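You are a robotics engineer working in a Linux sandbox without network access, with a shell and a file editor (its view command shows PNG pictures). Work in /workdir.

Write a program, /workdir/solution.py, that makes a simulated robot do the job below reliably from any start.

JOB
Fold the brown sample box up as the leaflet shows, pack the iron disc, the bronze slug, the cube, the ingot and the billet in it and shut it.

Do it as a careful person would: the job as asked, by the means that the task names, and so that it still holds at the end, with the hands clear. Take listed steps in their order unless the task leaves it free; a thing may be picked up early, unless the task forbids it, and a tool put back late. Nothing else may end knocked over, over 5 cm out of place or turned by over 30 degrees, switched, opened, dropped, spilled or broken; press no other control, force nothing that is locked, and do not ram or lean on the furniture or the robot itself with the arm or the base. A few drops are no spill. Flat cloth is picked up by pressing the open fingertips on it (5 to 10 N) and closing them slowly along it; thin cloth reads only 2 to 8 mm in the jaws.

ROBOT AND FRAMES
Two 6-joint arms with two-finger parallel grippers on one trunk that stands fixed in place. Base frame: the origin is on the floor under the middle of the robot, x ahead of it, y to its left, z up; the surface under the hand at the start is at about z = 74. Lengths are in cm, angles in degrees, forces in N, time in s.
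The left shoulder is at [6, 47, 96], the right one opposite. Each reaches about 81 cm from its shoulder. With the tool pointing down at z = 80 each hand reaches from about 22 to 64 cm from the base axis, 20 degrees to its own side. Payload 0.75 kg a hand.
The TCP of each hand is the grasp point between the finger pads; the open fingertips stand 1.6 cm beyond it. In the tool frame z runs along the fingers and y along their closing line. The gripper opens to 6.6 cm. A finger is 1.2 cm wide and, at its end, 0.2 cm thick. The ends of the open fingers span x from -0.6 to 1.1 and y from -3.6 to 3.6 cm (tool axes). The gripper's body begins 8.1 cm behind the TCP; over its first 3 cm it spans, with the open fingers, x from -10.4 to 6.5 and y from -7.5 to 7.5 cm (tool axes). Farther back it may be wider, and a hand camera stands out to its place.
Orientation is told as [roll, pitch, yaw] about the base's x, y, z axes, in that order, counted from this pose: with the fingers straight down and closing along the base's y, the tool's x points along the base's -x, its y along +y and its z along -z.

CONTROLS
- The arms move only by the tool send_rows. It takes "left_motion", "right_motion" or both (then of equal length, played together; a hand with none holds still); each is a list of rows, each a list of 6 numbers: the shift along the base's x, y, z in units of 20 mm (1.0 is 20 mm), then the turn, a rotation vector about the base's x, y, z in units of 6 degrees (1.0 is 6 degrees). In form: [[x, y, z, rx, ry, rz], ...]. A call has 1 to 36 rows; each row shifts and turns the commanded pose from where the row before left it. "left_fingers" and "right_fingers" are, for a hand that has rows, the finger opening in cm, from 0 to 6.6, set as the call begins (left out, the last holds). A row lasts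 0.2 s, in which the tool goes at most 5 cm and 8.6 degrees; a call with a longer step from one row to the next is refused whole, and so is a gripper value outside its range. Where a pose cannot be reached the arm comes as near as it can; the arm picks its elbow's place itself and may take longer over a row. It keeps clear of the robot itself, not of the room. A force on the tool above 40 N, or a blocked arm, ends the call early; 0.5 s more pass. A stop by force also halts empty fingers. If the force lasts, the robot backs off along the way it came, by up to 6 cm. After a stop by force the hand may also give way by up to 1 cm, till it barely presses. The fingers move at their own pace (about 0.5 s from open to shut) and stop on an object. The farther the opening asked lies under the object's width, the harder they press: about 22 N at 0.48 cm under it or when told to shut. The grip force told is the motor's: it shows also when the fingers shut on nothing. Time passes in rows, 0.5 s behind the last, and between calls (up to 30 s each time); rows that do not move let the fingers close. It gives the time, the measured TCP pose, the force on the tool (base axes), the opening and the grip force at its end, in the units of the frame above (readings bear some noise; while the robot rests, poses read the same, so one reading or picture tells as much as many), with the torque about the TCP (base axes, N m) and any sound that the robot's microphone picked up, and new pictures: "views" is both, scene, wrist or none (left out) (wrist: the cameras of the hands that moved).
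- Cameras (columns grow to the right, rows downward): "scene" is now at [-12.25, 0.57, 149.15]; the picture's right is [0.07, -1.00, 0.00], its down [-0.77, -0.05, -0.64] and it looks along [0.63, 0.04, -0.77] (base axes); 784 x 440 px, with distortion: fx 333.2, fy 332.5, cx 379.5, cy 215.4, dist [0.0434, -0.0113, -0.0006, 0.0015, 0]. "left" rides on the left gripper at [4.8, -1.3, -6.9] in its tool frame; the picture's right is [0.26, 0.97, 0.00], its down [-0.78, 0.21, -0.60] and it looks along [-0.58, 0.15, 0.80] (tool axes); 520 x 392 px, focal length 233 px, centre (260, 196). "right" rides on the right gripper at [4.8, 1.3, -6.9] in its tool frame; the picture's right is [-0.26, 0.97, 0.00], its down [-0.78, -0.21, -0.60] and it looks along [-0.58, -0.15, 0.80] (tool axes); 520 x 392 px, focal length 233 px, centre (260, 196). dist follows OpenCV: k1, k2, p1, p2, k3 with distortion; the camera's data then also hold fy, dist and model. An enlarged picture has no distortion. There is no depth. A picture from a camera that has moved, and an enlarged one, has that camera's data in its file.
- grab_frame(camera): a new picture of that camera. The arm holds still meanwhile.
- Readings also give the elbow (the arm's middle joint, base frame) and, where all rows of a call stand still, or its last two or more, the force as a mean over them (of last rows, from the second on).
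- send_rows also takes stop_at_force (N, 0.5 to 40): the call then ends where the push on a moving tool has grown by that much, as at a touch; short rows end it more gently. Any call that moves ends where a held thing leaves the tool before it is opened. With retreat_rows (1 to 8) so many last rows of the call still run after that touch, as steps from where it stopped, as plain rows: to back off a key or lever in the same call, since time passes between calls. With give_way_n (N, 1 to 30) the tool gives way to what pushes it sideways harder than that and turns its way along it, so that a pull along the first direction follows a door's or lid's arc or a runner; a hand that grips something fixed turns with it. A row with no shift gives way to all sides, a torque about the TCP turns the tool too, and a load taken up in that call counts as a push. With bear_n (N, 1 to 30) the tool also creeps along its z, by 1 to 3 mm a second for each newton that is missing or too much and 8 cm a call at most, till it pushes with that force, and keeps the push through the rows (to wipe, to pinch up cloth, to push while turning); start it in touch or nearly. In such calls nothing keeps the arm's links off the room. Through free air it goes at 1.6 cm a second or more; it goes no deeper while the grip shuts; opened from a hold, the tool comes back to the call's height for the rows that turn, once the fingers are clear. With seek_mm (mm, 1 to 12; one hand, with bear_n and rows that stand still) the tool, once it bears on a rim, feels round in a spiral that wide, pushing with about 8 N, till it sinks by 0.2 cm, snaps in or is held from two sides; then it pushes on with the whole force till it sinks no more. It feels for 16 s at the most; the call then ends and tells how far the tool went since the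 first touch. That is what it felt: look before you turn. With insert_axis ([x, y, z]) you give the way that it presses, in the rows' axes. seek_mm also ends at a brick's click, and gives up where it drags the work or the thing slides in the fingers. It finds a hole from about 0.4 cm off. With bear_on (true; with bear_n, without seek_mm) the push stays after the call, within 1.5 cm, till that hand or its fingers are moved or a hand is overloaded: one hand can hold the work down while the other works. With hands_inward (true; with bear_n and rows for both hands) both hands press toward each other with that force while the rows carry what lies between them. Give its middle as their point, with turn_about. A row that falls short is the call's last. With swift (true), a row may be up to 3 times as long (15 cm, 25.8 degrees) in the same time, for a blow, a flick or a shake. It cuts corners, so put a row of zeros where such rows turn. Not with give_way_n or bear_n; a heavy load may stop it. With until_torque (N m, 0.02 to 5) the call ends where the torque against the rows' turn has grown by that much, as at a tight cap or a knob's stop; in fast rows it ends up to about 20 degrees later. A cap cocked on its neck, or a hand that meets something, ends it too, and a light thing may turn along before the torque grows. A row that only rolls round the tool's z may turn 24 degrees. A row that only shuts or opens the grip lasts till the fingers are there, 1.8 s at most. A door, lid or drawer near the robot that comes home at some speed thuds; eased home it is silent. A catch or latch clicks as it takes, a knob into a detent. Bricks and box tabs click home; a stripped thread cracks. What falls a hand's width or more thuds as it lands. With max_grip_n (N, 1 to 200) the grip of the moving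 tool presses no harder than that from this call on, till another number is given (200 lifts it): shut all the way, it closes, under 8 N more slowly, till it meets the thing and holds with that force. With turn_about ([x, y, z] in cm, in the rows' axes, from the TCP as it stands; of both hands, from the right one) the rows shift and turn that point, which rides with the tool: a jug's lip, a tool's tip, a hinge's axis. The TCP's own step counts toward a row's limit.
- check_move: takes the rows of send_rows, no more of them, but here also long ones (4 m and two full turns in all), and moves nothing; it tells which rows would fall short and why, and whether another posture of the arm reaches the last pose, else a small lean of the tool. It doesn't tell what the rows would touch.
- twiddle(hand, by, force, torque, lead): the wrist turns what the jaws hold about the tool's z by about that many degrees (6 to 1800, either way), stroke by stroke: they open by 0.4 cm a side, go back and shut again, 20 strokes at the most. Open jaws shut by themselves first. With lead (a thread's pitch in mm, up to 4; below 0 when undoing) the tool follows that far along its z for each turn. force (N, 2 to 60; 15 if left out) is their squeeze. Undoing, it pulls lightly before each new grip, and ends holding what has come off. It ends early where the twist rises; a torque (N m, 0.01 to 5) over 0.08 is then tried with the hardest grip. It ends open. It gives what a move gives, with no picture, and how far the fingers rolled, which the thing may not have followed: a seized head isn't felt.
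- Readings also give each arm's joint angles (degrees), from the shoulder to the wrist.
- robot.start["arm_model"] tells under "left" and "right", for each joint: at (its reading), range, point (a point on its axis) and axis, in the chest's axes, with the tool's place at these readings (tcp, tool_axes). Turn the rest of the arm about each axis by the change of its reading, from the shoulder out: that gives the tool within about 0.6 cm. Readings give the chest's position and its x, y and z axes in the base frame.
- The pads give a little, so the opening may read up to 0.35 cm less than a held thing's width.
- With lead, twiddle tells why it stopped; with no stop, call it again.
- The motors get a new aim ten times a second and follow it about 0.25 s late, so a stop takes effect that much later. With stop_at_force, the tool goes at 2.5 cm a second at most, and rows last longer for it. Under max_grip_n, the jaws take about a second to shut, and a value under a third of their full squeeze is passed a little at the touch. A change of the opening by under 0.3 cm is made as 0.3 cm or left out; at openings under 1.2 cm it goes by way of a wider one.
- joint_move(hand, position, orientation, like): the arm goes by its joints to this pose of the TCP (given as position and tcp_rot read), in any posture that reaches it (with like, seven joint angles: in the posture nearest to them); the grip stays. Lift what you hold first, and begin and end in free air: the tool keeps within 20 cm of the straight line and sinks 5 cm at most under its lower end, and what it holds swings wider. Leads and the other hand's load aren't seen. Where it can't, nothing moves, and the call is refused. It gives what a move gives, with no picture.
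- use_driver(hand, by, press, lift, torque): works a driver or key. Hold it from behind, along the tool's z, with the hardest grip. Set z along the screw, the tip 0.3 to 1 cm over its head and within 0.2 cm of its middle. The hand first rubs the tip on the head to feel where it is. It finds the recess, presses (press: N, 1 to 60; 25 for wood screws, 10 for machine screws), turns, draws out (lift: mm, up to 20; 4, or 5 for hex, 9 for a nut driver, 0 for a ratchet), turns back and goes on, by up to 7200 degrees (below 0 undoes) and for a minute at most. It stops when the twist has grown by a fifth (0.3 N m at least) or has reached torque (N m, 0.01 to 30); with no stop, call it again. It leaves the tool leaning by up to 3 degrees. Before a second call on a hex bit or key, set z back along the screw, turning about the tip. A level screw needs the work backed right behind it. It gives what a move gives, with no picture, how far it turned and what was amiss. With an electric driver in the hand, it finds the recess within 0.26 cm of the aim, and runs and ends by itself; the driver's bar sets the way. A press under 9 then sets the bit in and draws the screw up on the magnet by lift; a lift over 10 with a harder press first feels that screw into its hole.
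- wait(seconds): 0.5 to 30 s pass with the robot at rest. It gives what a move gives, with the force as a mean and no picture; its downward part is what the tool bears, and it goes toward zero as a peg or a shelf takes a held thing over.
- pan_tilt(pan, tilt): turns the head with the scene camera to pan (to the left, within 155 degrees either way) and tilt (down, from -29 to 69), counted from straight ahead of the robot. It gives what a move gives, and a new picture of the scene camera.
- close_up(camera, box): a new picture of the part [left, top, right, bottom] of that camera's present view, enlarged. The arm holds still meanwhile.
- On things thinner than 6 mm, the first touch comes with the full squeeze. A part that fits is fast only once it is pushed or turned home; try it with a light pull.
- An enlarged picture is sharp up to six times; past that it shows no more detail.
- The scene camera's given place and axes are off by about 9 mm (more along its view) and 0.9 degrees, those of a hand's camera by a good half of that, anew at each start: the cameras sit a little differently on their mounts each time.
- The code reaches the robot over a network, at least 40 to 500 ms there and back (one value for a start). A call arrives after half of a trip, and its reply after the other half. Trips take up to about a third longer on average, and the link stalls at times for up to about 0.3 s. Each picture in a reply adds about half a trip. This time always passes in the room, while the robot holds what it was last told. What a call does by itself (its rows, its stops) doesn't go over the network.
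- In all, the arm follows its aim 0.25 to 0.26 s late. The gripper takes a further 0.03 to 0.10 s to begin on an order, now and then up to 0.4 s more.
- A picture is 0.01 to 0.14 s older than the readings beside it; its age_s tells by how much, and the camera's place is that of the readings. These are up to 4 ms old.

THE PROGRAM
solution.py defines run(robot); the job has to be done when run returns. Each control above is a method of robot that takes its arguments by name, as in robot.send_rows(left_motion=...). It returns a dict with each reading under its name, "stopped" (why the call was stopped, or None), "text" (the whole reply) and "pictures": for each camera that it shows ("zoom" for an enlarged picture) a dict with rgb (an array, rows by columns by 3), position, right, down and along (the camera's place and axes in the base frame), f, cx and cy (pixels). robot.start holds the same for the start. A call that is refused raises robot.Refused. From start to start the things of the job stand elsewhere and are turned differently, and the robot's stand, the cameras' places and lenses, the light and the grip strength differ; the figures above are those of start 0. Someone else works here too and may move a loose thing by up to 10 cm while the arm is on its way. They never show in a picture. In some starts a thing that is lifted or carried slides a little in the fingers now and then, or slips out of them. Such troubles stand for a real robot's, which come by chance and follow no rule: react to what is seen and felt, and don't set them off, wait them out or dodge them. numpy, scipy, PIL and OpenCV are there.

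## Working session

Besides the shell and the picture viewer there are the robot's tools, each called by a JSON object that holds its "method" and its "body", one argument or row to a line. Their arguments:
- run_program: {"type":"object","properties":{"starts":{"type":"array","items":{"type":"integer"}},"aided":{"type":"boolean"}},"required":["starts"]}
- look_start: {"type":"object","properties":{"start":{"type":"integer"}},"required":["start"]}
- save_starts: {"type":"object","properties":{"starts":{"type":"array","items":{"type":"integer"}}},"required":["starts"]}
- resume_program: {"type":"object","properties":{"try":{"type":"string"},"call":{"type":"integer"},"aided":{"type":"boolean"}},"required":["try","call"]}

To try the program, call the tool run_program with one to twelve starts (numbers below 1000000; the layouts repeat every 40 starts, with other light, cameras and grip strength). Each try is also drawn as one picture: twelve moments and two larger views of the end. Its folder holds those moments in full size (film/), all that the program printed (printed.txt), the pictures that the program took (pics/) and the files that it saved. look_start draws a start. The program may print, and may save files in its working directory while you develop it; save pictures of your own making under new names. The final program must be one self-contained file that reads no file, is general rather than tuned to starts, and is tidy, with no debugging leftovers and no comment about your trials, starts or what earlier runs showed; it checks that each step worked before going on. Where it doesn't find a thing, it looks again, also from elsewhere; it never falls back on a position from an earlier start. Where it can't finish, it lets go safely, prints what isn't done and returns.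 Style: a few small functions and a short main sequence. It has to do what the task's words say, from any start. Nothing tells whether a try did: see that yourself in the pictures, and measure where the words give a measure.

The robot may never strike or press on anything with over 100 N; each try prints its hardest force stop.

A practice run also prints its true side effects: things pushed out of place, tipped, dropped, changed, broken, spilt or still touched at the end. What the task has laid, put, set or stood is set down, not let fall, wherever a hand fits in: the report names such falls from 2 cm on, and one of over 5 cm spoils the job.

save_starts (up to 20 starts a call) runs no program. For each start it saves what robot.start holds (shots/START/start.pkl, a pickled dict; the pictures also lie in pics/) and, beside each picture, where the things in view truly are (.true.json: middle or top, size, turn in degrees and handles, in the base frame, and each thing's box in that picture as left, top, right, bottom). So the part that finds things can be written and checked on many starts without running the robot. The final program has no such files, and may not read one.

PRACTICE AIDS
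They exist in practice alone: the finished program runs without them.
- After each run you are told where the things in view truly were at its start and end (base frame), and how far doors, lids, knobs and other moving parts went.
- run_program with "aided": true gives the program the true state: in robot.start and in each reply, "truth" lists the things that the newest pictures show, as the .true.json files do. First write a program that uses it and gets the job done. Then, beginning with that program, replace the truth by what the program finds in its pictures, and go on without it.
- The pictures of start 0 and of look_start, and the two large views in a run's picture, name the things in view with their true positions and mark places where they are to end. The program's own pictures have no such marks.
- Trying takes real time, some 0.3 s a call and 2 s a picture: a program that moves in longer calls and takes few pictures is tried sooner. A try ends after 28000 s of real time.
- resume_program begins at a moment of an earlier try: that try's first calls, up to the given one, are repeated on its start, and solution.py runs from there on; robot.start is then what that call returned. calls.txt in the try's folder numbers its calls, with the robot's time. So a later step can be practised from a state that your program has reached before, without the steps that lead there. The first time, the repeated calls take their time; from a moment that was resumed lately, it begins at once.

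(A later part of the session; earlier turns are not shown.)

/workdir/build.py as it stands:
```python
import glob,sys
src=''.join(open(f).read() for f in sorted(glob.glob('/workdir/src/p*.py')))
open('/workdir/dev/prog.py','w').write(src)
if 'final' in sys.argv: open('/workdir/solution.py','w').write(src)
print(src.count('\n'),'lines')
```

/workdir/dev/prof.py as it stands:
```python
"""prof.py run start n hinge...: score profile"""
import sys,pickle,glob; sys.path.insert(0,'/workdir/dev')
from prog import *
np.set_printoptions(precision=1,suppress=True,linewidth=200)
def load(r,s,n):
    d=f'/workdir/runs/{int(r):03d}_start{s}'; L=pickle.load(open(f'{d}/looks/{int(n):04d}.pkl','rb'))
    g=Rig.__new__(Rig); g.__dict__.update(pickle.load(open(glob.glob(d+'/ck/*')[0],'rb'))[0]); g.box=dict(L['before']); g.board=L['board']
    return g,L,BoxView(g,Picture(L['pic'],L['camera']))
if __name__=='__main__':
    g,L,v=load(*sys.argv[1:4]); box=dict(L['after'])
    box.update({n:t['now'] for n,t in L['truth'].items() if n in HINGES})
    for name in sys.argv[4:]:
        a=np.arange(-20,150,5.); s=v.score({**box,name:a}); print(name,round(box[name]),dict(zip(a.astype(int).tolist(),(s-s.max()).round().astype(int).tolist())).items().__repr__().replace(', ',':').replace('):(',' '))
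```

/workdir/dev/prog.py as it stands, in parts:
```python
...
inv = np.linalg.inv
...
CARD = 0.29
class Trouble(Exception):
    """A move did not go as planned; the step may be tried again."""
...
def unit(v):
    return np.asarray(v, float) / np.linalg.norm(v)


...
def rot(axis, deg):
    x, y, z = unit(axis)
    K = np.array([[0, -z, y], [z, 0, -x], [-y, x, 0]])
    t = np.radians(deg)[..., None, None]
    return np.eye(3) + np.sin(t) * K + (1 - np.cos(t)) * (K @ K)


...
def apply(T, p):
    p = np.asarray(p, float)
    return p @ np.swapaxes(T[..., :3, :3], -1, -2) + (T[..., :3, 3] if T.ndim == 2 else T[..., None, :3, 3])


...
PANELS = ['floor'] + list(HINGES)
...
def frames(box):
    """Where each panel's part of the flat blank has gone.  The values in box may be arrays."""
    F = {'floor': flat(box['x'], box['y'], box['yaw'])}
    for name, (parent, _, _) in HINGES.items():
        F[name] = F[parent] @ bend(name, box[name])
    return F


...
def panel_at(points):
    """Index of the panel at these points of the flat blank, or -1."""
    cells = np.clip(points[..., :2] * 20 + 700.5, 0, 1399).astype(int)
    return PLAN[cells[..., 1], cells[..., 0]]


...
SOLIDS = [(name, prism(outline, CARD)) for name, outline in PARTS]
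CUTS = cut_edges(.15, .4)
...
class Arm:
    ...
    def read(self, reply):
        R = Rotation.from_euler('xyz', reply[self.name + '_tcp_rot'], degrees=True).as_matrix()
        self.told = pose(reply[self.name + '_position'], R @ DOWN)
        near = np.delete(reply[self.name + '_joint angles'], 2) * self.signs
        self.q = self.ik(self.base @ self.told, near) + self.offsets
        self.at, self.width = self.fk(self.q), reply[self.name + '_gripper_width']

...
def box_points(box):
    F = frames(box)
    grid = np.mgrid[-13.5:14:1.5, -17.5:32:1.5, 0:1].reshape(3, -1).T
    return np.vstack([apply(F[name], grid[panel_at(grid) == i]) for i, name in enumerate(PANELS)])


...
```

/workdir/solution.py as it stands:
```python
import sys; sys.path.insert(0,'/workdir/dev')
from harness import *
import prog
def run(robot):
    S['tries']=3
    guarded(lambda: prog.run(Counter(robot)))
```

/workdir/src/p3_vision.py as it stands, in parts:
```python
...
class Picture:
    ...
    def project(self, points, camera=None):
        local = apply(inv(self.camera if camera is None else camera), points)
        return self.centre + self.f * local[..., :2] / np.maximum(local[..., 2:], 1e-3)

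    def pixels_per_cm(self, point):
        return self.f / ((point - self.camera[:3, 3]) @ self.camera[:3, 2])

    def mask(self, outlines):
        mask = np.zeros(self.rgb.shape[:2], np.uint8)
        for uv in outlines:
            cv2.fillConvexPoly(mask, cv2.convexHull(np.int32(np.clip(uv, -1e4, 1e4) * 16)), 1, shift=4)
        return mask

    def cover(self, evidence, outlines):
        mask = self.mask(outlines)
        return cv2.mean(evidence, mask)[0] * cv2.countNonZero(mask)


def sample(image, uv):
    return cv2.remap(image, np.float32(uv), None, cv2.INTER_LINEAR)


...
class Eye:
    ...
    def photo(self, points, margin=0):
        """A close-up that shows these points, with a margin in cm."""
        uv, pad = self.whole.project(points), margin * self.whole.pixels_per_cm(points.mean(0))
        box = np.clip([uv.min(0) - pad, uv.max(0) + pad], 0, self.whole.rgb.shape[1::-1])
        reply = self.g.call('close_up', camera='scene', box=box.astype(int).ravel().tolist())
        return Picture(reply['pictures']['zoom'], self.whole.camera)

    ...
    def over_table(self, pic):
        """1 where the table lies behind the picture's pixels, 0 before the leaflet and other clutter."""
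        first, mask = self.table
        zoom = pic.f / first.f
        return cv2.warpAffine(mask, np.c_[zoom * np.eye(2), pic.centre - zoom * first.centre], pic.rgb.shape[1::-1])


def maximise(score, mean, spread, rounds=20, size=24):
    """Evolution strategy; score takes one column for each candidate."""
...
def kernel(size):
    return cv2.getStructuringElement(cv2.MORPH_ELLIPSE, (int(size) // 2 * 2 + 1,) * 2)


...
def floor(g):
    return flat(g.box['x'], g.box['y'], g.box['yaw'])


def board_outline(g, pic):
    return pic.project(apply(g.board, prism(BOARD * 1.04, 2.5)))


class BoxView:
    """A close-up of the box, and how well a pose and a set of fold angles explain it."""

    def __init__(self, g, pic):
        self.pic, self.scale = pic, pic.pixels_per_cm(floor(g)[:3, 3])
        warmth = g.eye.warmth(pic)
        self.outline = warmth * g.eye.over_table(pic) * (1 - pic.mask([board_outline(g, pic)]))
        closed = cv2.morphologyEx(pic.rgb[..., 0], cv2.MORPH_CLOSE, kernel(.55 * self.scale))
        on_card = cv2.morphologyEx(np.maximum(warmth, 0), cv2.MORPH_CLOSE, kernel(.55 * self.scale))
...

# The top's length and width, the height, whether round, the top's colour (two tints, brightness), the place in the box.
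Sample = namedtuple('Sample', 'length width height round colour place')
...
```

View /tmp/m.png

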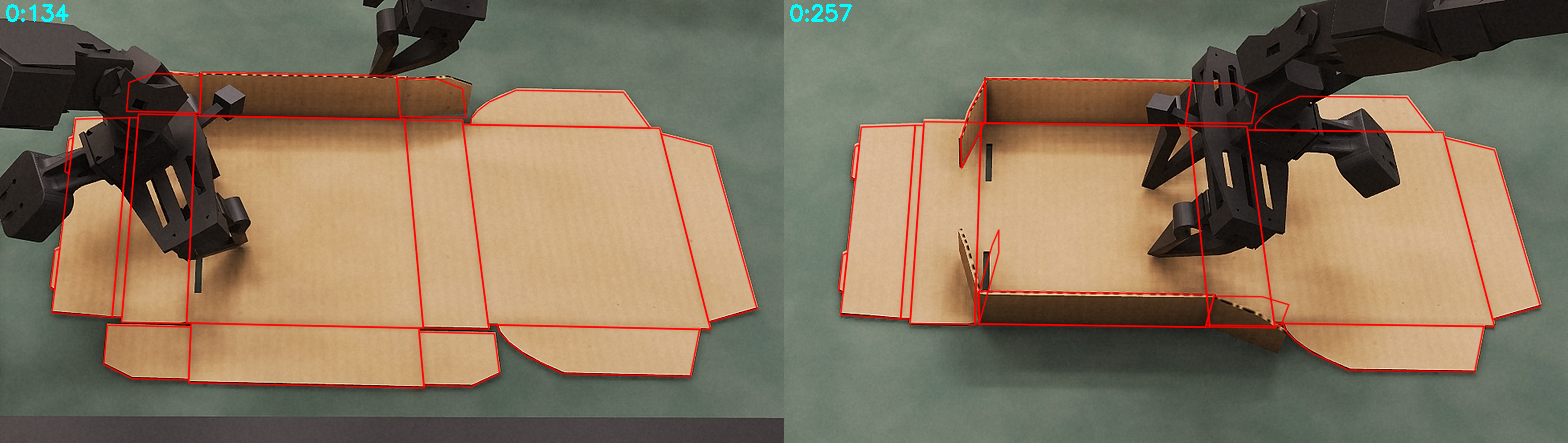

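```bash
cd /workdir; python3 - <<'E'
s=open('src/p3_vision.py').read()
a=s.index("class BoxView:"); b=s.index("# The top's length and width")
s=s[:a]+'''def dashes_along(red, deg, scale):
    """How much darker than their neighbours along one direction the pixels are: cut edges show the card's flutes."""
    line, way = np.zeros((21, 21), np.uint8), rot(Z, deg)[:2, 0]
    cv2.line(line, *[np.int32(np.round(10 + k * .3 * scale * way)).tolist() for k in (1, -1)], 1)
    dark = np.minimum(1 - red / cv2.morphologyEx(red, cv2.MORPH_CLOSE, line), .3)
    return cv2.GaussianBlur(cv2.filter2D(dark, -1, line / line.sum()), (0, 0), .06 * scale)


class BoxView:
    """A close-up of the box, and how well a pose and a set of fold angles explain it."""

    def __init__(self, g, pic):
        self.pic, self.scale = pic, pic.pixels_per_cm(floor(g)[:3, 3])
        warmth = g.eye.warmth(pic)
        self.outline = warmth * g.eye.over_table(pic) * (1 - pic.mask([board_outline(g, pic)]))
        on_card = cv2.dilate(np.maximum(warmth, 0), kernel(.5 * self.scale))
        dashes = np.array([dashes_along(pic.rgb[..., 0], deg, self.scale) for deg in range(0, 180, 30)])
        self.dashes = np.vstack((dashes - np.median(dashes[:, warmth > .5]) - .01) * on_card)

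    def outlines(self, F):
        return zip(*[self.pic.project(apply(F[name], solid)) for name, solid in SOLIDS])

    def cut_faces(self, F):
        """Where the cut edges lie in the stack of dash pictures, and how squarely each is seen, if at all."""
        points, normals, owners = CUTS
        T, eye = np.stack([F[name] for name in PANELS], 1), self.pic.camera[:3, 3]
        owner = T[:, owners]
        P, out, along = ((owner[..., :3, :3] @ v[..., None])[..., 0] for v in (points, normals, np.cross(Z, normals)))
        P += owner[..., :3, 3]
        seen = np.maximum(out @ unit(eye - P[0].mean(0)), 0)
        for i, back in enumerate(inv(T).swapaxes(0, 1)):
            start = apply(back, P)
            ray = apply(back, [eye]) - start
            t = (CARD / 2 - start[..., 2:]) / ray[..., 2:]
            seen[(t[..., 0] > .003) & (panel_at(start + t * ray) == i)] = 0
        uv, height = self.pic.project(P), len(self.outline)
        du, dv = (self.pic.project(P + .1 * along) - uv).transpose(2, 0, 1)
        uv[..., 1] = np.clip(uv[..., 1], 0, height - 1) + height * (np.round(np.arctan2(dv, du) * 6 / np.pi) % 6)
        return uv, seen

    def score(self, box):
        F = frames(dict(zip(box, np.broadcast_arrays(*box.values()))))
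        uv, seen = self.cut_faces(F)
        area = np.array([self.pic.cover(self.outline, outlines) for outlines in self.outlines(F)]) / self.scale ** 2
        return area + 10 * (sample(self.dashes, uv) * seen).sum(1)

    def refine(self, box, spreads, **effort):
        best = maximise(lambda values: self.score({**box, **dict(zip(spreads, values))}),
                        np.array([box[k] for k in spreads]), list(spreads.values()), **effort)
        return {**box, **dict(zip(spreads, best))}

    def fit(self, box, ranges, spread):
        box = self.refine(box, dict(x=spread, y=spread, yaw=2.5 * spread), rounds=12 if ranges else 18)
        for name in 2 * list(ranges):
            angles = np.arange(*ranges[name], 1.5)
            box[name] = angles[self.score({**box, name: angles}).argmax()]
        return self.refine(box, dict(x=.1, y=.1, yaw=.3, **dict.fromkeys(ranges, 1.5)), rounds=16) if ranges else box

    def misfit(self, box):
        """Square cm of table inside the box's outline and of card outside it."""
        F = {name: T[None] for name, T in frames(box).items()}
        wrong = self.outline * (1 - 2 * np.float32(self.pic.mask(next(self.outlines(F))))) > .5
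        return cv2.erode(np.uint8(wrong), kernel(.25 * self.scale)).sum() / self.scale ** 2


def look(g, ranges={}):
    """Measure where the box is, and the named folds within their ranges; search wider if it has been moved."""
    for attempt in range(3):
        if attempt:
            g.box = BoxView(g, g.eye.photo(box_points(g.box), 15)).fit(g.box, {}, 6)
        view = BoxView(g, g.eye.photo(box_points(g.box), 3))
        box = view.fit(g.box, ranges, .7)
        if view.misfit(box) < 25 * (1 + attempt):
            g.box = box
            return floor(g)
    raise Trouble('the box is not to be seen')


'''+s[b:]
open('src/p3_vision.py','w').write(s)
E
python3 build.py;python3 dev/prof.py 94 0 134 'left side' ; python3 dev/prof.py 94 0 187 'right side' ; python3 dev/prof.py 94 0 257 'right front ear';  python3 dev/prof.py 94 0 459 'left wing' 'right wing' 'flap'; python3 dev/prof.py 94 0 320 'wall top' 'inner wall'; for s in 3:150 6:134 18:144; do python3 dev/prof.py 94 ${s/:/ } 'left side'; done
```

```text
1354 lines
left side 83 dict_items([(-20:-51 -15:-45 -10:-40 -5:-34 0:-31 5:-33 10:-36 15:-38 20:-41 25:-43 30:-45 35:-45 40:-46 45:-46 50:-45 55:-44 60:-43 65:-40 70:-37 75:-34 80:-17 85:0 90:-35 95:-41 100:-48 105:-56 110:-59 115:-66 120:-76 125:-81 130:-82 135:-82 140:-85 145:-88)])
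right side 141 dict_items([(-20:-123 -15:-122 -10:-119 -5:-116 0:-111 5:-106 10:-99 15:-92 20:-84 25:-75 30:-66 35:-55 40:-45 45:-33 50:-22 55:-12 60:-6 65:-8 70:-10 75:-13 80:-11 85:-13 90:-12 95:-10 100:-9 105:-8 110:-7 115:-6 120:-5 125:-4 130:-2 135:0 140:0 145:0)])
right front ear 75 dict_items([(-20:-11 -15:-10 -10:-9 -5:-8 0:-7 5:-6 10:-6 15:-6 20:-7 25:-7 30:-7 35:-6 40:-6 45:-5 50:-7 55:-7 60:-7 65:-7 70:-8 75:-6 80:0 85:-4 90:-5 95:-4 100:-3 105:-5 110:-5 115:-5 120:-5 125:-5 130:-4 135:-4 140:-4 145:-4)])
left wing 49 dict_items([(-20:-21 -15:-19 -10:-16 -5:-13 0:-11 5:-9 10:-7 15:-5 20:-3 25:-2 30:-1 35:0 40:0 45:0 50:0 55:0 60:-1 65:-2 70:-4 75:-6 80:-8 85:-10 90:-12 95:-14 100:-17 105:-20 110:-23 115:-28 120:-35 125:-33 130:-36 135:-41 140:-42 145:-42)])
right wing 107 dict_items([(-20:-46 -15:-45 -10:-44 -5:-42 0:-40 5:-38 10:-35 15:-32 20:-28 25:-24 30:-20 35:-16 40:-12 45:-8 50:-6 55:-5 60:-12 65:-9 70:-7 75:-6 80:-6 85:-6 90:-6 95:-6 100:-6 105:-5 110:-5 115:0 120:-1 125:-4 130:-5 135:-5 140:-5 145:-5)])
flap -2 dict_items([(-20:-4 -15:-4 -10:-3 -5:-3 0:-2 5:-1 10:-1 15:0 20:-4 25:-4 30:-5 35:-7 40:-10 45:-14 50:-18 55:-22 60:-26 65:-30 70:-34 75:-39 80:-43 85:-47 90:-47 95:-47 100:-47 105:-46 110:-46 115:-46 120:-46 125:-47 130:-47 135:-46 140:-46 145:-46)])
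wall top 70 dict_items([(-20:-17 -15:-16 -10:-10 -5:-7 0:-6 5:-4 10:-4 15:-5 20:-5 25:-5 30:-5 35:-5 40:-4 45:-4 50:-4 55:-4 60:-4 65:-3 70:-4 75:-3 80:-3 85:0 90:-6 95:-12 100:-16 105:-21 110:-26 115:-31 120:-36 125:-40 130:-45 135:-47 140:-51 145:-54)])
inner wall 107 dict_items([(-20:-18 -15:-19 -10:-19 -5:-18 0:-18 5:-18 10:-15 15:-9 20:-5 25:-5 30:-5 35:-2 40:-3 45:-3 50:-4 55:-5 60:-4 65:-4 70:-4 75:-4 80:-4 85:-4 90:-4 95:-4 100:-4 105:-4 110:-4 115:-4 120:0 125:-4 130:-11 135:-15 140:-20 145:-25)])
left side 83 dict_items([(-20:-29 -15:-25 -10:-21 -5:-18 0:-14 5:-13 10:-15 15:-16 20:-18 25:-20 30:-21 35:-22 40:-22 45:-22 50:-22 55:-21 60:-20 65:-19 70:-17 75:-15 80:0 85:-3 90:-17 95:-20 100:-24 105:-29 110:-37 115:-42 120:-47 125:-54 130:-62 135:-58 140:-62 145:-62)])
left side 84 dict_items([(-20:-61 -15:-55 -10:-49 -5:-44 0:-42 5:-44 10:-46 15:-49 20:-51 25:-52 30:-54 35:-55 40:-55 45:-55 50:-55 55:-54 60:-52 65:-50 70:-47 75:-44 80:-37 85:0 90:-43 95:-49 100:-56 105:-63 110:-65 115:-74 120:-82 125:-89 130:-90 135:-94 140:-92 145:-95)])
left side 84 dict_items([(-20:-59 -15:-52 -10:-46 -5:-41 0:-38 5:-40 10:-43 15:-45 20:-47 25:-49 30:-51 35:-52 40:-52 45:-53 50:-52 55:-51 60:-49 65:-47 70:-43 75:-40 80:-33 85:0 90:-41 95:-47 100:-55 105:-62 110:-66 115:-72 120:-81 125:-89 130:-89 135:-92 140:-93 145:-96)])
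```

```bash
cd /workdir && ls && wc -l src/*.py && cat src/p1_geometry.py
```

```text
build.py
dev
geo.py
mont.py
pics
rect.py
runs
shots
show_true.py
solution.py
src
start0
  180 src/p1_geometry.py
  198 src/p2_arms.py
  315 src/p3_vision.py
  107 src/p4_calibrate.py
  161 src/p5_moves.py
  280 src/p6_fold.py
  113 src/p7_main.py
 1354 total
"""Fold the sample box, pack the five samples and shut the lid.

Lengths are in cm, angles in degrees, forces in N.  Poses are 4 x 4 matrices.  The box's own frame has its origin
under the middle of its floor, y toward the lid and x toward its right side.
"""
from collections import namedtuple

import cv2
import numpy as np
from scipy.optimize import least_squares
from scipy.spatial.transform import Rotation

X, Y, Z = np.eye(3)
inv = np.linalg.inv
rng = np.random.default_rng(0)

TABLE = 74.0
DECK_EDGE, DECK_TOP = 19.5, 83.3
CARD = 0.29


class Trouble(Exception):
    """A move did not go as planned; the step may be tried again."""


class Unfinished(Exception):
    """A step could not be done."""


# ---------------------------------------------------------------- poses

def unit(v):
    return np.asarray(v, float) / np.linalg.norm(v)


def wrap(deg):
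    return (deg + 180) % 360 - 180


def rot(axis, deg):
    x, y, z = unit(axis)
    K = np.array([[0, -z, y], [z, 0, -x], [-y, x, 0]])
    t = np.radians(deg)[..., None, None]
    return np.eye(3) + np.sin(t) * K + (1 - np.cos(t)) * (K @ K)


def pose(p, R=np.eye(3)):
    T = np.zeros(R.shape[:-2] + (4, 4))
    T[..., :3, :3], T[..., :3, 3], T[..., 3, 3] = R, p, 1
    return T


def flat(x, y, yaw, z=TABLE):
    x, y, yaw, z = np.broadcast_arrays(x, y, yaw, z)
    return pose(np.stack([x, y, z], -1), rot(Z, yaw))


def apply(T, p):
    p = np.asarray(p, float)
    return p @ np.swapaxes(T[..., :3, :3], -1, -2) + (T[..., :3, 3] if T.ndim == 2 else T[..., None, :3, 3])


def shift(T, d):
    return pose(T[:3, 3] + d, T[:3, :3])


def motion(v):
    return pose(v[:3], Rotation.from_rotvec(v[3:], degrees=True).as_matrix())


def between(A, B):
    return np.r_[B[:3, 3] - A[:3, 3], Rotation.from_matrix(B[:3, :3] @ A[:3, :3].T).as_rotvec(degrees=True)]


def blend(A, B, t):
    D = motion(between(A, B) * t)
    return pose(A[:3, 3] + D[:3, 3], D[:3, :3] @ A[:3, :3])


def apart(A, B):
    """Distance and angle between two poses."""
    return np.linalg.norm(between(A, B).reshape(2, 3), axis=1)


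def count(A, B, step, deg):
    return int((apart(A, B) / (step, deg)).max()) + 1


def axes(fingers, closing):
    return np.column_stack([np.cross(closing, fingers), closing, fingers])


def lean(toward, tilt, closing):
    """Fingers down, closing along one compass direction, with the wrist leaning toward another."""
    return rot(rot(Z, toward) @ Y, tilt) @ axes(-Z, rot(Z, closing) @ X)


def tip(p, R, y=0):
    """The tool pose that puts the fingertips' middle, or a fingertip at y in the tool's frame, on p."""
    return pose(np.asarray(p, float) - R @ (.35, y, 1.7), R)


# ---------------------------------------------------------------- the box

def mirrored(half):
    return half + [(-x, y) for x, y in half[::-1]]


def sided(s, points):
    return [(s * x, y) for x, y in points[::s]]


SIDE = {1: 'right', -1: 'left'}
HINGES = {'front wall': ('floor', -Y, 8.16), 'wall top': ('front wall', -Y, 12.66),
          'inner wall': ('wall top', -Y, 13.34), 'back wall': ('floor', Y, 8.16),
          'lid': ('back wall', Y, 12.66), 'flap': ('lid', Y, 27.9)}
PARTS = [('floor', mirrored([(9.15, -8.16), (9.15, 8.16)])),
         ('front wall', mirrored([(9.2, -12.66), (9.2, -8.16)])),
         ('wall top', mirrored([(8.82, -13.34), (8.82, -12.66)])),
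         ('inner wall', mirrored([(8.57, -17.55), (8.82, -13.34)])),
         ('back wall', mirrored([(9.12, 8.16), (9.12, 12.66)])),
         ('lid', mirrored([(8.77, 12.66), (8.77, 27.9)])),
         ('flap', mirrored([(8.2, 27.9), (7.05, 31.5)]))]
for _s, _n in SIDE.items():
    HINGES.update({f'{_n} side': ('floor', _s * X, 9.15), f'{_n} wing': ('lid', _s * X, 8.8),
                   f'{_n} front ear': (f'{_n} side', -Y, 7.82), f'{_n} back ear': (f'{_n} side', Y, 7.82)})
    PARTS += [(name, sided(_s, points)) for name, points in (
        ('inner wall', [(3.35, -17.55), (3.5, -17.87), (6.6, -17.87), (6.75, -17.55)]),
        (f'{_n} side', [(9.15, -7.85), (13.63, -7.85), (13.63, 7.85), (9.15, 7.85)]),
        (f'{_n} front ear', [(9.45, -7.85), (9.45, -13.62), (12.43, -13.62), (13.43, -11.65), (13.43, -7.85)]),
        (f'{_n} back ear', [(9.45, 7.85), (13.43, 7.85), (13.43, 11.05), (12.43, 13), (9.45, 13)]),
        (f'{_n} wing', [(8.77, 13.25), (9.4, 13.4), (10.2, 14), (11.1, 15), (12.35, 17.25), (12.35, 25.75),
                        (8.77, 27.15)]))]
PANELS = ['floor'] + list(HINGES)


def bend(name, deg):
    _, out, distance = HINGES[name]
    R, point = rot(np.cross(out, Z), deg), out * distance + Z * CARD / 2
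    return pose(point - R @ point, R)


def frames(box):
    """Where each panel's part of the flat blank has gone.  The values in box may be arrays."""
    F = {'floor': flat(box['x'], box['y'], box['yaw'])}
    for name, (parent, _, _) in HINGES.items():
        F[name] = F[parent] @ bend(name, box[name])
    return F


def prism(outline, height):
    return np.array([(x, y, z) for z in (0, height) for x, y in outline])


def panel_at(points):
    """Index of the panel at these points of the flat blank, or -1."""
    cells = np.clip(points[..., :2] * 20 + 700.5, 0, 1399).astype(int)
    return PLAN[cells[..., 1], cells[..., 0]]


def cut_edges(gap, step):
    """Points, outward normals and panels along the edges that have this much air beside them."""
    found = []
    for name, outline in PARTS:
        corners = np.c_[outline, np.full(len(outline), CARD / 2)]
        for a, b in zip(corners, np.roll(corners, -1, 0)):
            n = int(np.linalg.norm(b - a) / step)
            found += [np.r_[a + (b - a) * (i + .5) / n, unit(np.cross(b - a, Z)), PANELS.index(name)] for i in range(n)]
    E = np.array(found)
    E = E[(panel_at(E[:, :3] + .15 * E[:, 3:6]) < 0) & (panel_at(E[:, :3] + gap * E[:, 3:6]) < 0)]
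    return E[:, :3], E[:, 3:6], E[:, 6].astype(int)


PLAN = np.full((1400, 1400), -1, np.int8)
for _name, _outline in PARTS:
    cv2.fillConvexPoly(PLAN, np.int32(np.round(np.array(_outline) * 20 + 700)), PANELS.index(_name))
SOLIDS = [(name, prism(outline, CARD)) for name, outline in PARTS]
CUTS = cut_edges(.15, .4)
RIM = cut_edges(.9, .35)
```

```bash
cd /workdir && cat src/p2*.py
```

```text
# ---------------------------------------------------------------- the arms

DOWN = np.diag([-1.0, 1.0, -1.0])
JOINT_AXES = (Z, Y, Y, Z, Y, Z)
LINKS = np.array([[0, 0, 0], [5.95, 0, 30], [0, 0, 30], [0, 0, 0], [0, 0, 0], [0, 0, 19.97]])
LIMITS = np.array([[-175, -104, 2, -175, -105, -175], [175, 70, 178, 175, 126, 175]])
STIFFNESS = np.array([2.5, 6, 6, 1.2, 2.5, .3])
HAND_SPHERES = np.array([[-.5, -5, -8, 3.5], [-.5, 0, -8, 3.5], [-.5, 5, -8, 3.5], [4.3, 0, -8, 2.5],
                         [-8, 0, -11, 3.5], [0, 0, -13, 4], [0, 0, -19, 4]])


class Arm:
    """Kinematics of one arm, and the orders that make its soft joints reach a pose and push with a force."""

    def __init__(self, name, reply):
        self.name, self.side = name, 1 if name == 'left' else -1
        self.signs = np.array([-self.side, 1, 1, -self.side, 1, -self.side])
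        self.shoulder = np.array([6, 47 * self.side, 96.0])
        self.base, self.offsets, self.slack = np.eye(4), np.zeros(6), np.zeros(6)
        self.other = self.holding = None
        self.read(reply)
        self.settle()

    def read(self, reply):
        R = Rotation.from_euler('xyz', reply[self.name + '_tcp_rot'], degrees=True).as_matrix()
        self.told = pose(reply[self.name + '_position'], R @ DOWN)
        near = np.delete(reply[self.name + '_joint angles'], 2) * self.signs
        self.q = self.ik(self.base @ self.told, near) + self.offsets
        self.at, self.width = self.fk(self.q), reply[self.name + '_gripper_width']

    def correct(self, base, offsets):
        self.q, self.q_aim = (q + offsets - self.offsets for q in (self.q, self.q_aim))
        self.base, self.offsets = base, offsets
        self.at, self.aim = self.fk(self.q), self.fk(self.q_aim)

    def settle(self):
        self.command, self.q_aim, self.aim, self.push = self.told, self.q, self.at, np.zeros(3)

    def chain(self, q):
        R, points, directions = self.base[:3, :3], [apply(self.base, self.shoulder)], []
        for axis, deg, link in zip(JOINT_AXES, q, LINKS):
            directions.append(R @ axis)
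            R = R @ rot(axis, deg)
            points.append(points[-1] + R @ link)
        return pose(points[-1], R), np.array(points[:-1]), np.array(directions)

    def fk(self, q):
        return self.chain(q)[0]

    def ik(self, T, near):
        T = inv(self.base) @ T
        wrist = T[:3, 3] - LINKS[5, 2] * T[:3, 2] - self.shoulder
        a, b = np.linalg.norm(LINKS[1:3], axis=1)
        d = min(np.linalg.norm(wrist), a + b - 1e-3)
        slope = np.arctan2(np.hypot(*wrist[:2]), wrist[2])
        upper = slope - np.arccos((a * a + d * d - b * b) / (2 * a * d)) - np.arctan2(LINKS[1, 0], LINKS[1, 2])
        fore = slope + np.arccos((b * b + d * d - a * a) / (2 * b * d))
        q = np.degrees([np.arctan2(wrist[1], wrist[0]), upper, fore - upper])
        M = (rot(Z, q[0]) @ rot(Y, q[1] + q[2])).T @ T[:3, :3]
        e = np.degrees([np.arctan2(M[1, 2], M[0, 2]), np.arccos(np.clip(M[2, 2], -1, 1)),
                        np.arctan2(M[2, 1], -M[2, 0])])
        both = [np.r_[q, near[3:] + wrap(w - near[3:])] for w in (e, e * [1, -1, 1] + [180, 0, 180])]
        return min(both, key=lambda q: np.abs(q - near).sum())

    def order(self, q):
        """Motor angles that make up for the joints' offsets, sag, play and give."""
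        T, points, directions = self.chain(q)
        reach = np.linalg.norm((points[4] - points[0])[:2])
        levers = np.cross(directions, T[:3, 3] - points)
        sag = np.array([0, .2 + .0235 * reach, .37, -.02 * levers[3, 2], -.1, 0])
        play = np.array([.18, .55 + .0135 * reach, .5, .22, .33, .2])
        give = levers @ self.push / 100 / STIFFNESS
        load = np.clip(give / .15, -1, 1)
        self.slack = np.clip(self.slack + (q - self.q_aim) / .15, -1, 1) * (1 - abs(load)) + load
        self.q_aim, self.aim = q, T
        return q - self.offsets - sag + play * self.slack + give

    def rows(self, T):
        last, self.command = self.command, inv(self.base) @ self.fk(self.order(self.ik(T, self.q_aim)))
        n = count(last, self.command, 4.8, 8.4)
        return [(between(last, self.command) / [2, 2, 2, 6, 6, 6] / n).tolist()] * n

    def spheres(self, q, width):
        """Centres and radii that enclose the hand, the fingers and the forearm."""
        T, points, _ = self.chain(q)
        fingers = [s for k in (1, -1) for s in ([0, k * (width / 2 + 1.2), -3.5, 2.2], [.3, k * (width / 2 + .4), 0, 1])]
        hand = np.vstack([HAND_SPHERES, fingers])
        forearm = [points[4] + (points[2] - points[4]) * t for t in (.2, .4, .6)]
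        return np.vstack([apply(T, hand[:, :3]), forearm]), np.r_[hand[:, 3], 4, 4, 4]


class Rig:
    """The robot's two arms, and what is known of the things in front of them."""

    def __init__(self, robot):
        self.robot, self.reply = robot, robot.start
        self.left, self.right = Arm('left', self.reply), Arm('right', self.reply)
        self.left.other, self.right.other = self.right, self.left
        self.box, self.samples, self.changing, self.leaflet_x = {}, {}, {}, 55
        self.eye = self.board = None

    def call(self, control, h=None, **arguments):
        try:
            self.reply = getattr(self.robot, control)(**arguments)
        except self.robot.Refused as refusal:
            raise Trouble(f'refused: {refusal}')
        if h:
            self.left.read(self.reply)
            self.right.read(self.reply)
            if self.reply['stopped']:
                h.settle()
                raise Trouble(self.reply['stopped'])
        return self.reply

    def wait(self, seconds):
        self.call('wait', seconds=seconds)

    def move(self, h, *steps, width=None, step=2.5, **options):
        """Straight through poses; a (pose, force) pair also changes the force that the hand pushes with."""
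        rows = []
        for item in steps:
            T, force = item if isinstance(item, tuple) else (item, h.push)
            start, before = h.aim, h.push
            n = max(count(start, T, step, min(6, 6 * step)), int(np.linalg.norm(force - before) / 6) + 1)
            for t in np.arange(1, n + 1) / n:
                h.push = before + (force - before) * t
                rows += h.rows(blend(start, T, t))
        if width is not None:
            options[h.name + '_fingers'] = float(width)
        for i in range(0, len(rows), 36):
            self.call('send_rows', h, **{h.name + '_motion': rows[i:i + 36]}, **options)

    def grip(self, h, width, rows=3, **options):
        self.move(h, *[h.aim] * rows, width=width, **options)

    def jump(self, h, q):
        h.push = np.zeros(3)
        motors = h.order(q)
        h.command = inv(h.base) @ h.fk(motors)
        angles = Rotation.from_matrix(h.command[:3, :3] @ DOWN).as_euler('xyz', degrees=True)
        self.call('joint_move', h, hand=h.name, position=h.command[:3, 3].tolist(), orientation=angles.tolist(),
                  like=np.insert(motors * h.signs, 2, 0).tolist())

    def room(self, h, Q, width, things=None):
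        """Least clearance of the arm in the postures Q from the other arm, the deck, the table and the leaflet."""
        C, r = map(np.concatenate, zip(*[h.spheres(q, width) for q in Q]))
        D, s = h.other.spheres(h.other.q, h.other.width)
        x, y, z = C.T
        gaps = [(np.linalg.norm(C[:, None] - D, axis=2) - s).min(1),
                np.hypot(np.maximum(x - DECK_EDGE, 0), np.maximum(z - DECK_TOP, 0)) - 2,
                np.where(r > 2.3, z - TABLE, 99),
                np.maximum(.85 * (self.leaflet_x - x) + .5 * (z - TABLE) + 1, y - 10)]
        if things is not None:
            gaps.append(np.linalg.norm(C[:, None] - things, axis=2).min(1) - 1)
        return (np.min(gaps, 0) - r).min()

    def margin(self, h, path, width):
        """How far from limits and obstacles the best posture stays along the path, and where it begins."""
        best = -np.inf, None
        for wrist in (60, -60):
            Q = [np.array([0, 0, 0, 0, wrist, 0.0])]
            for T in path:
                Q.append(h.ik(T, Q[-1]))
            Q = np.array(Q[1:])
            margin = min(20, (Q - LIMITS[0]).min(), (LIMITS[1] - Q).min(), np.abs(Q[:, 4]).min() - 10, Q[:, 2].min() - 30)
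            if margin > max(best[0], -10):
                best = max(best, (min(margin, 6 * self.room(h, Q, width)), Q[0]), key=lambda b: b[0])
        return best

    def travel(self, h, q):
        """By the joints to a posture, with a detour where the direct way is tight."""
        things = box_points(self.box) if self.box else None
        needed = min(2, self.room(h, [h.q_aim, q], h.width, things) - .3)
        for out, up in ((0, 0), (0, 7), (8, 3), (8, 12), (16, 5), (16, 18), (26, 10), (30, 22)):
            way = [h.ik(shift(h.fk(p), [0, out * h.side, up]), p) for p in (h.q_aim, q) if up] + [q]
            Q = np.vstack([np.linspace(a, b, 13)[1:] for a, b in zip([h.q_aim] + way, way)])
            if (Q > LIMITS[0]).all() and (Q < LIMITS[1]).all() and self.room(h, Q, h.width, things) > needed:
                for p in way:
                    self.jump(h, p)
                return
        raise Trouble(f'no free way for the {h.name} arm')

    def approach(self, h, path, options, width=5):
        """Take the option whose path the arm follows best, go to where that path begins and return the option."""
        margins = [self.margin(h, path(option), width) for option in options]
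        i = np.argmax([m - .3 * i for i, (m, _) in enumerate(margins)])
        if margins[i][0] < 0:
            raise Trouble(f"out of the {h.name} arm's reach")
        self.travel(h, margins[i][1])
        return options[i]


def box_points(box):
    F = frames(box)
    grid = np.mgrid[-13.5:14:1.5, -17.5:32:1.5, 0:1].reshape(3, -1).T
    return np.vstack([apply(F[name], grid[panel_at(grid) == i]) for i, name in enumerate(PANELS)])
```

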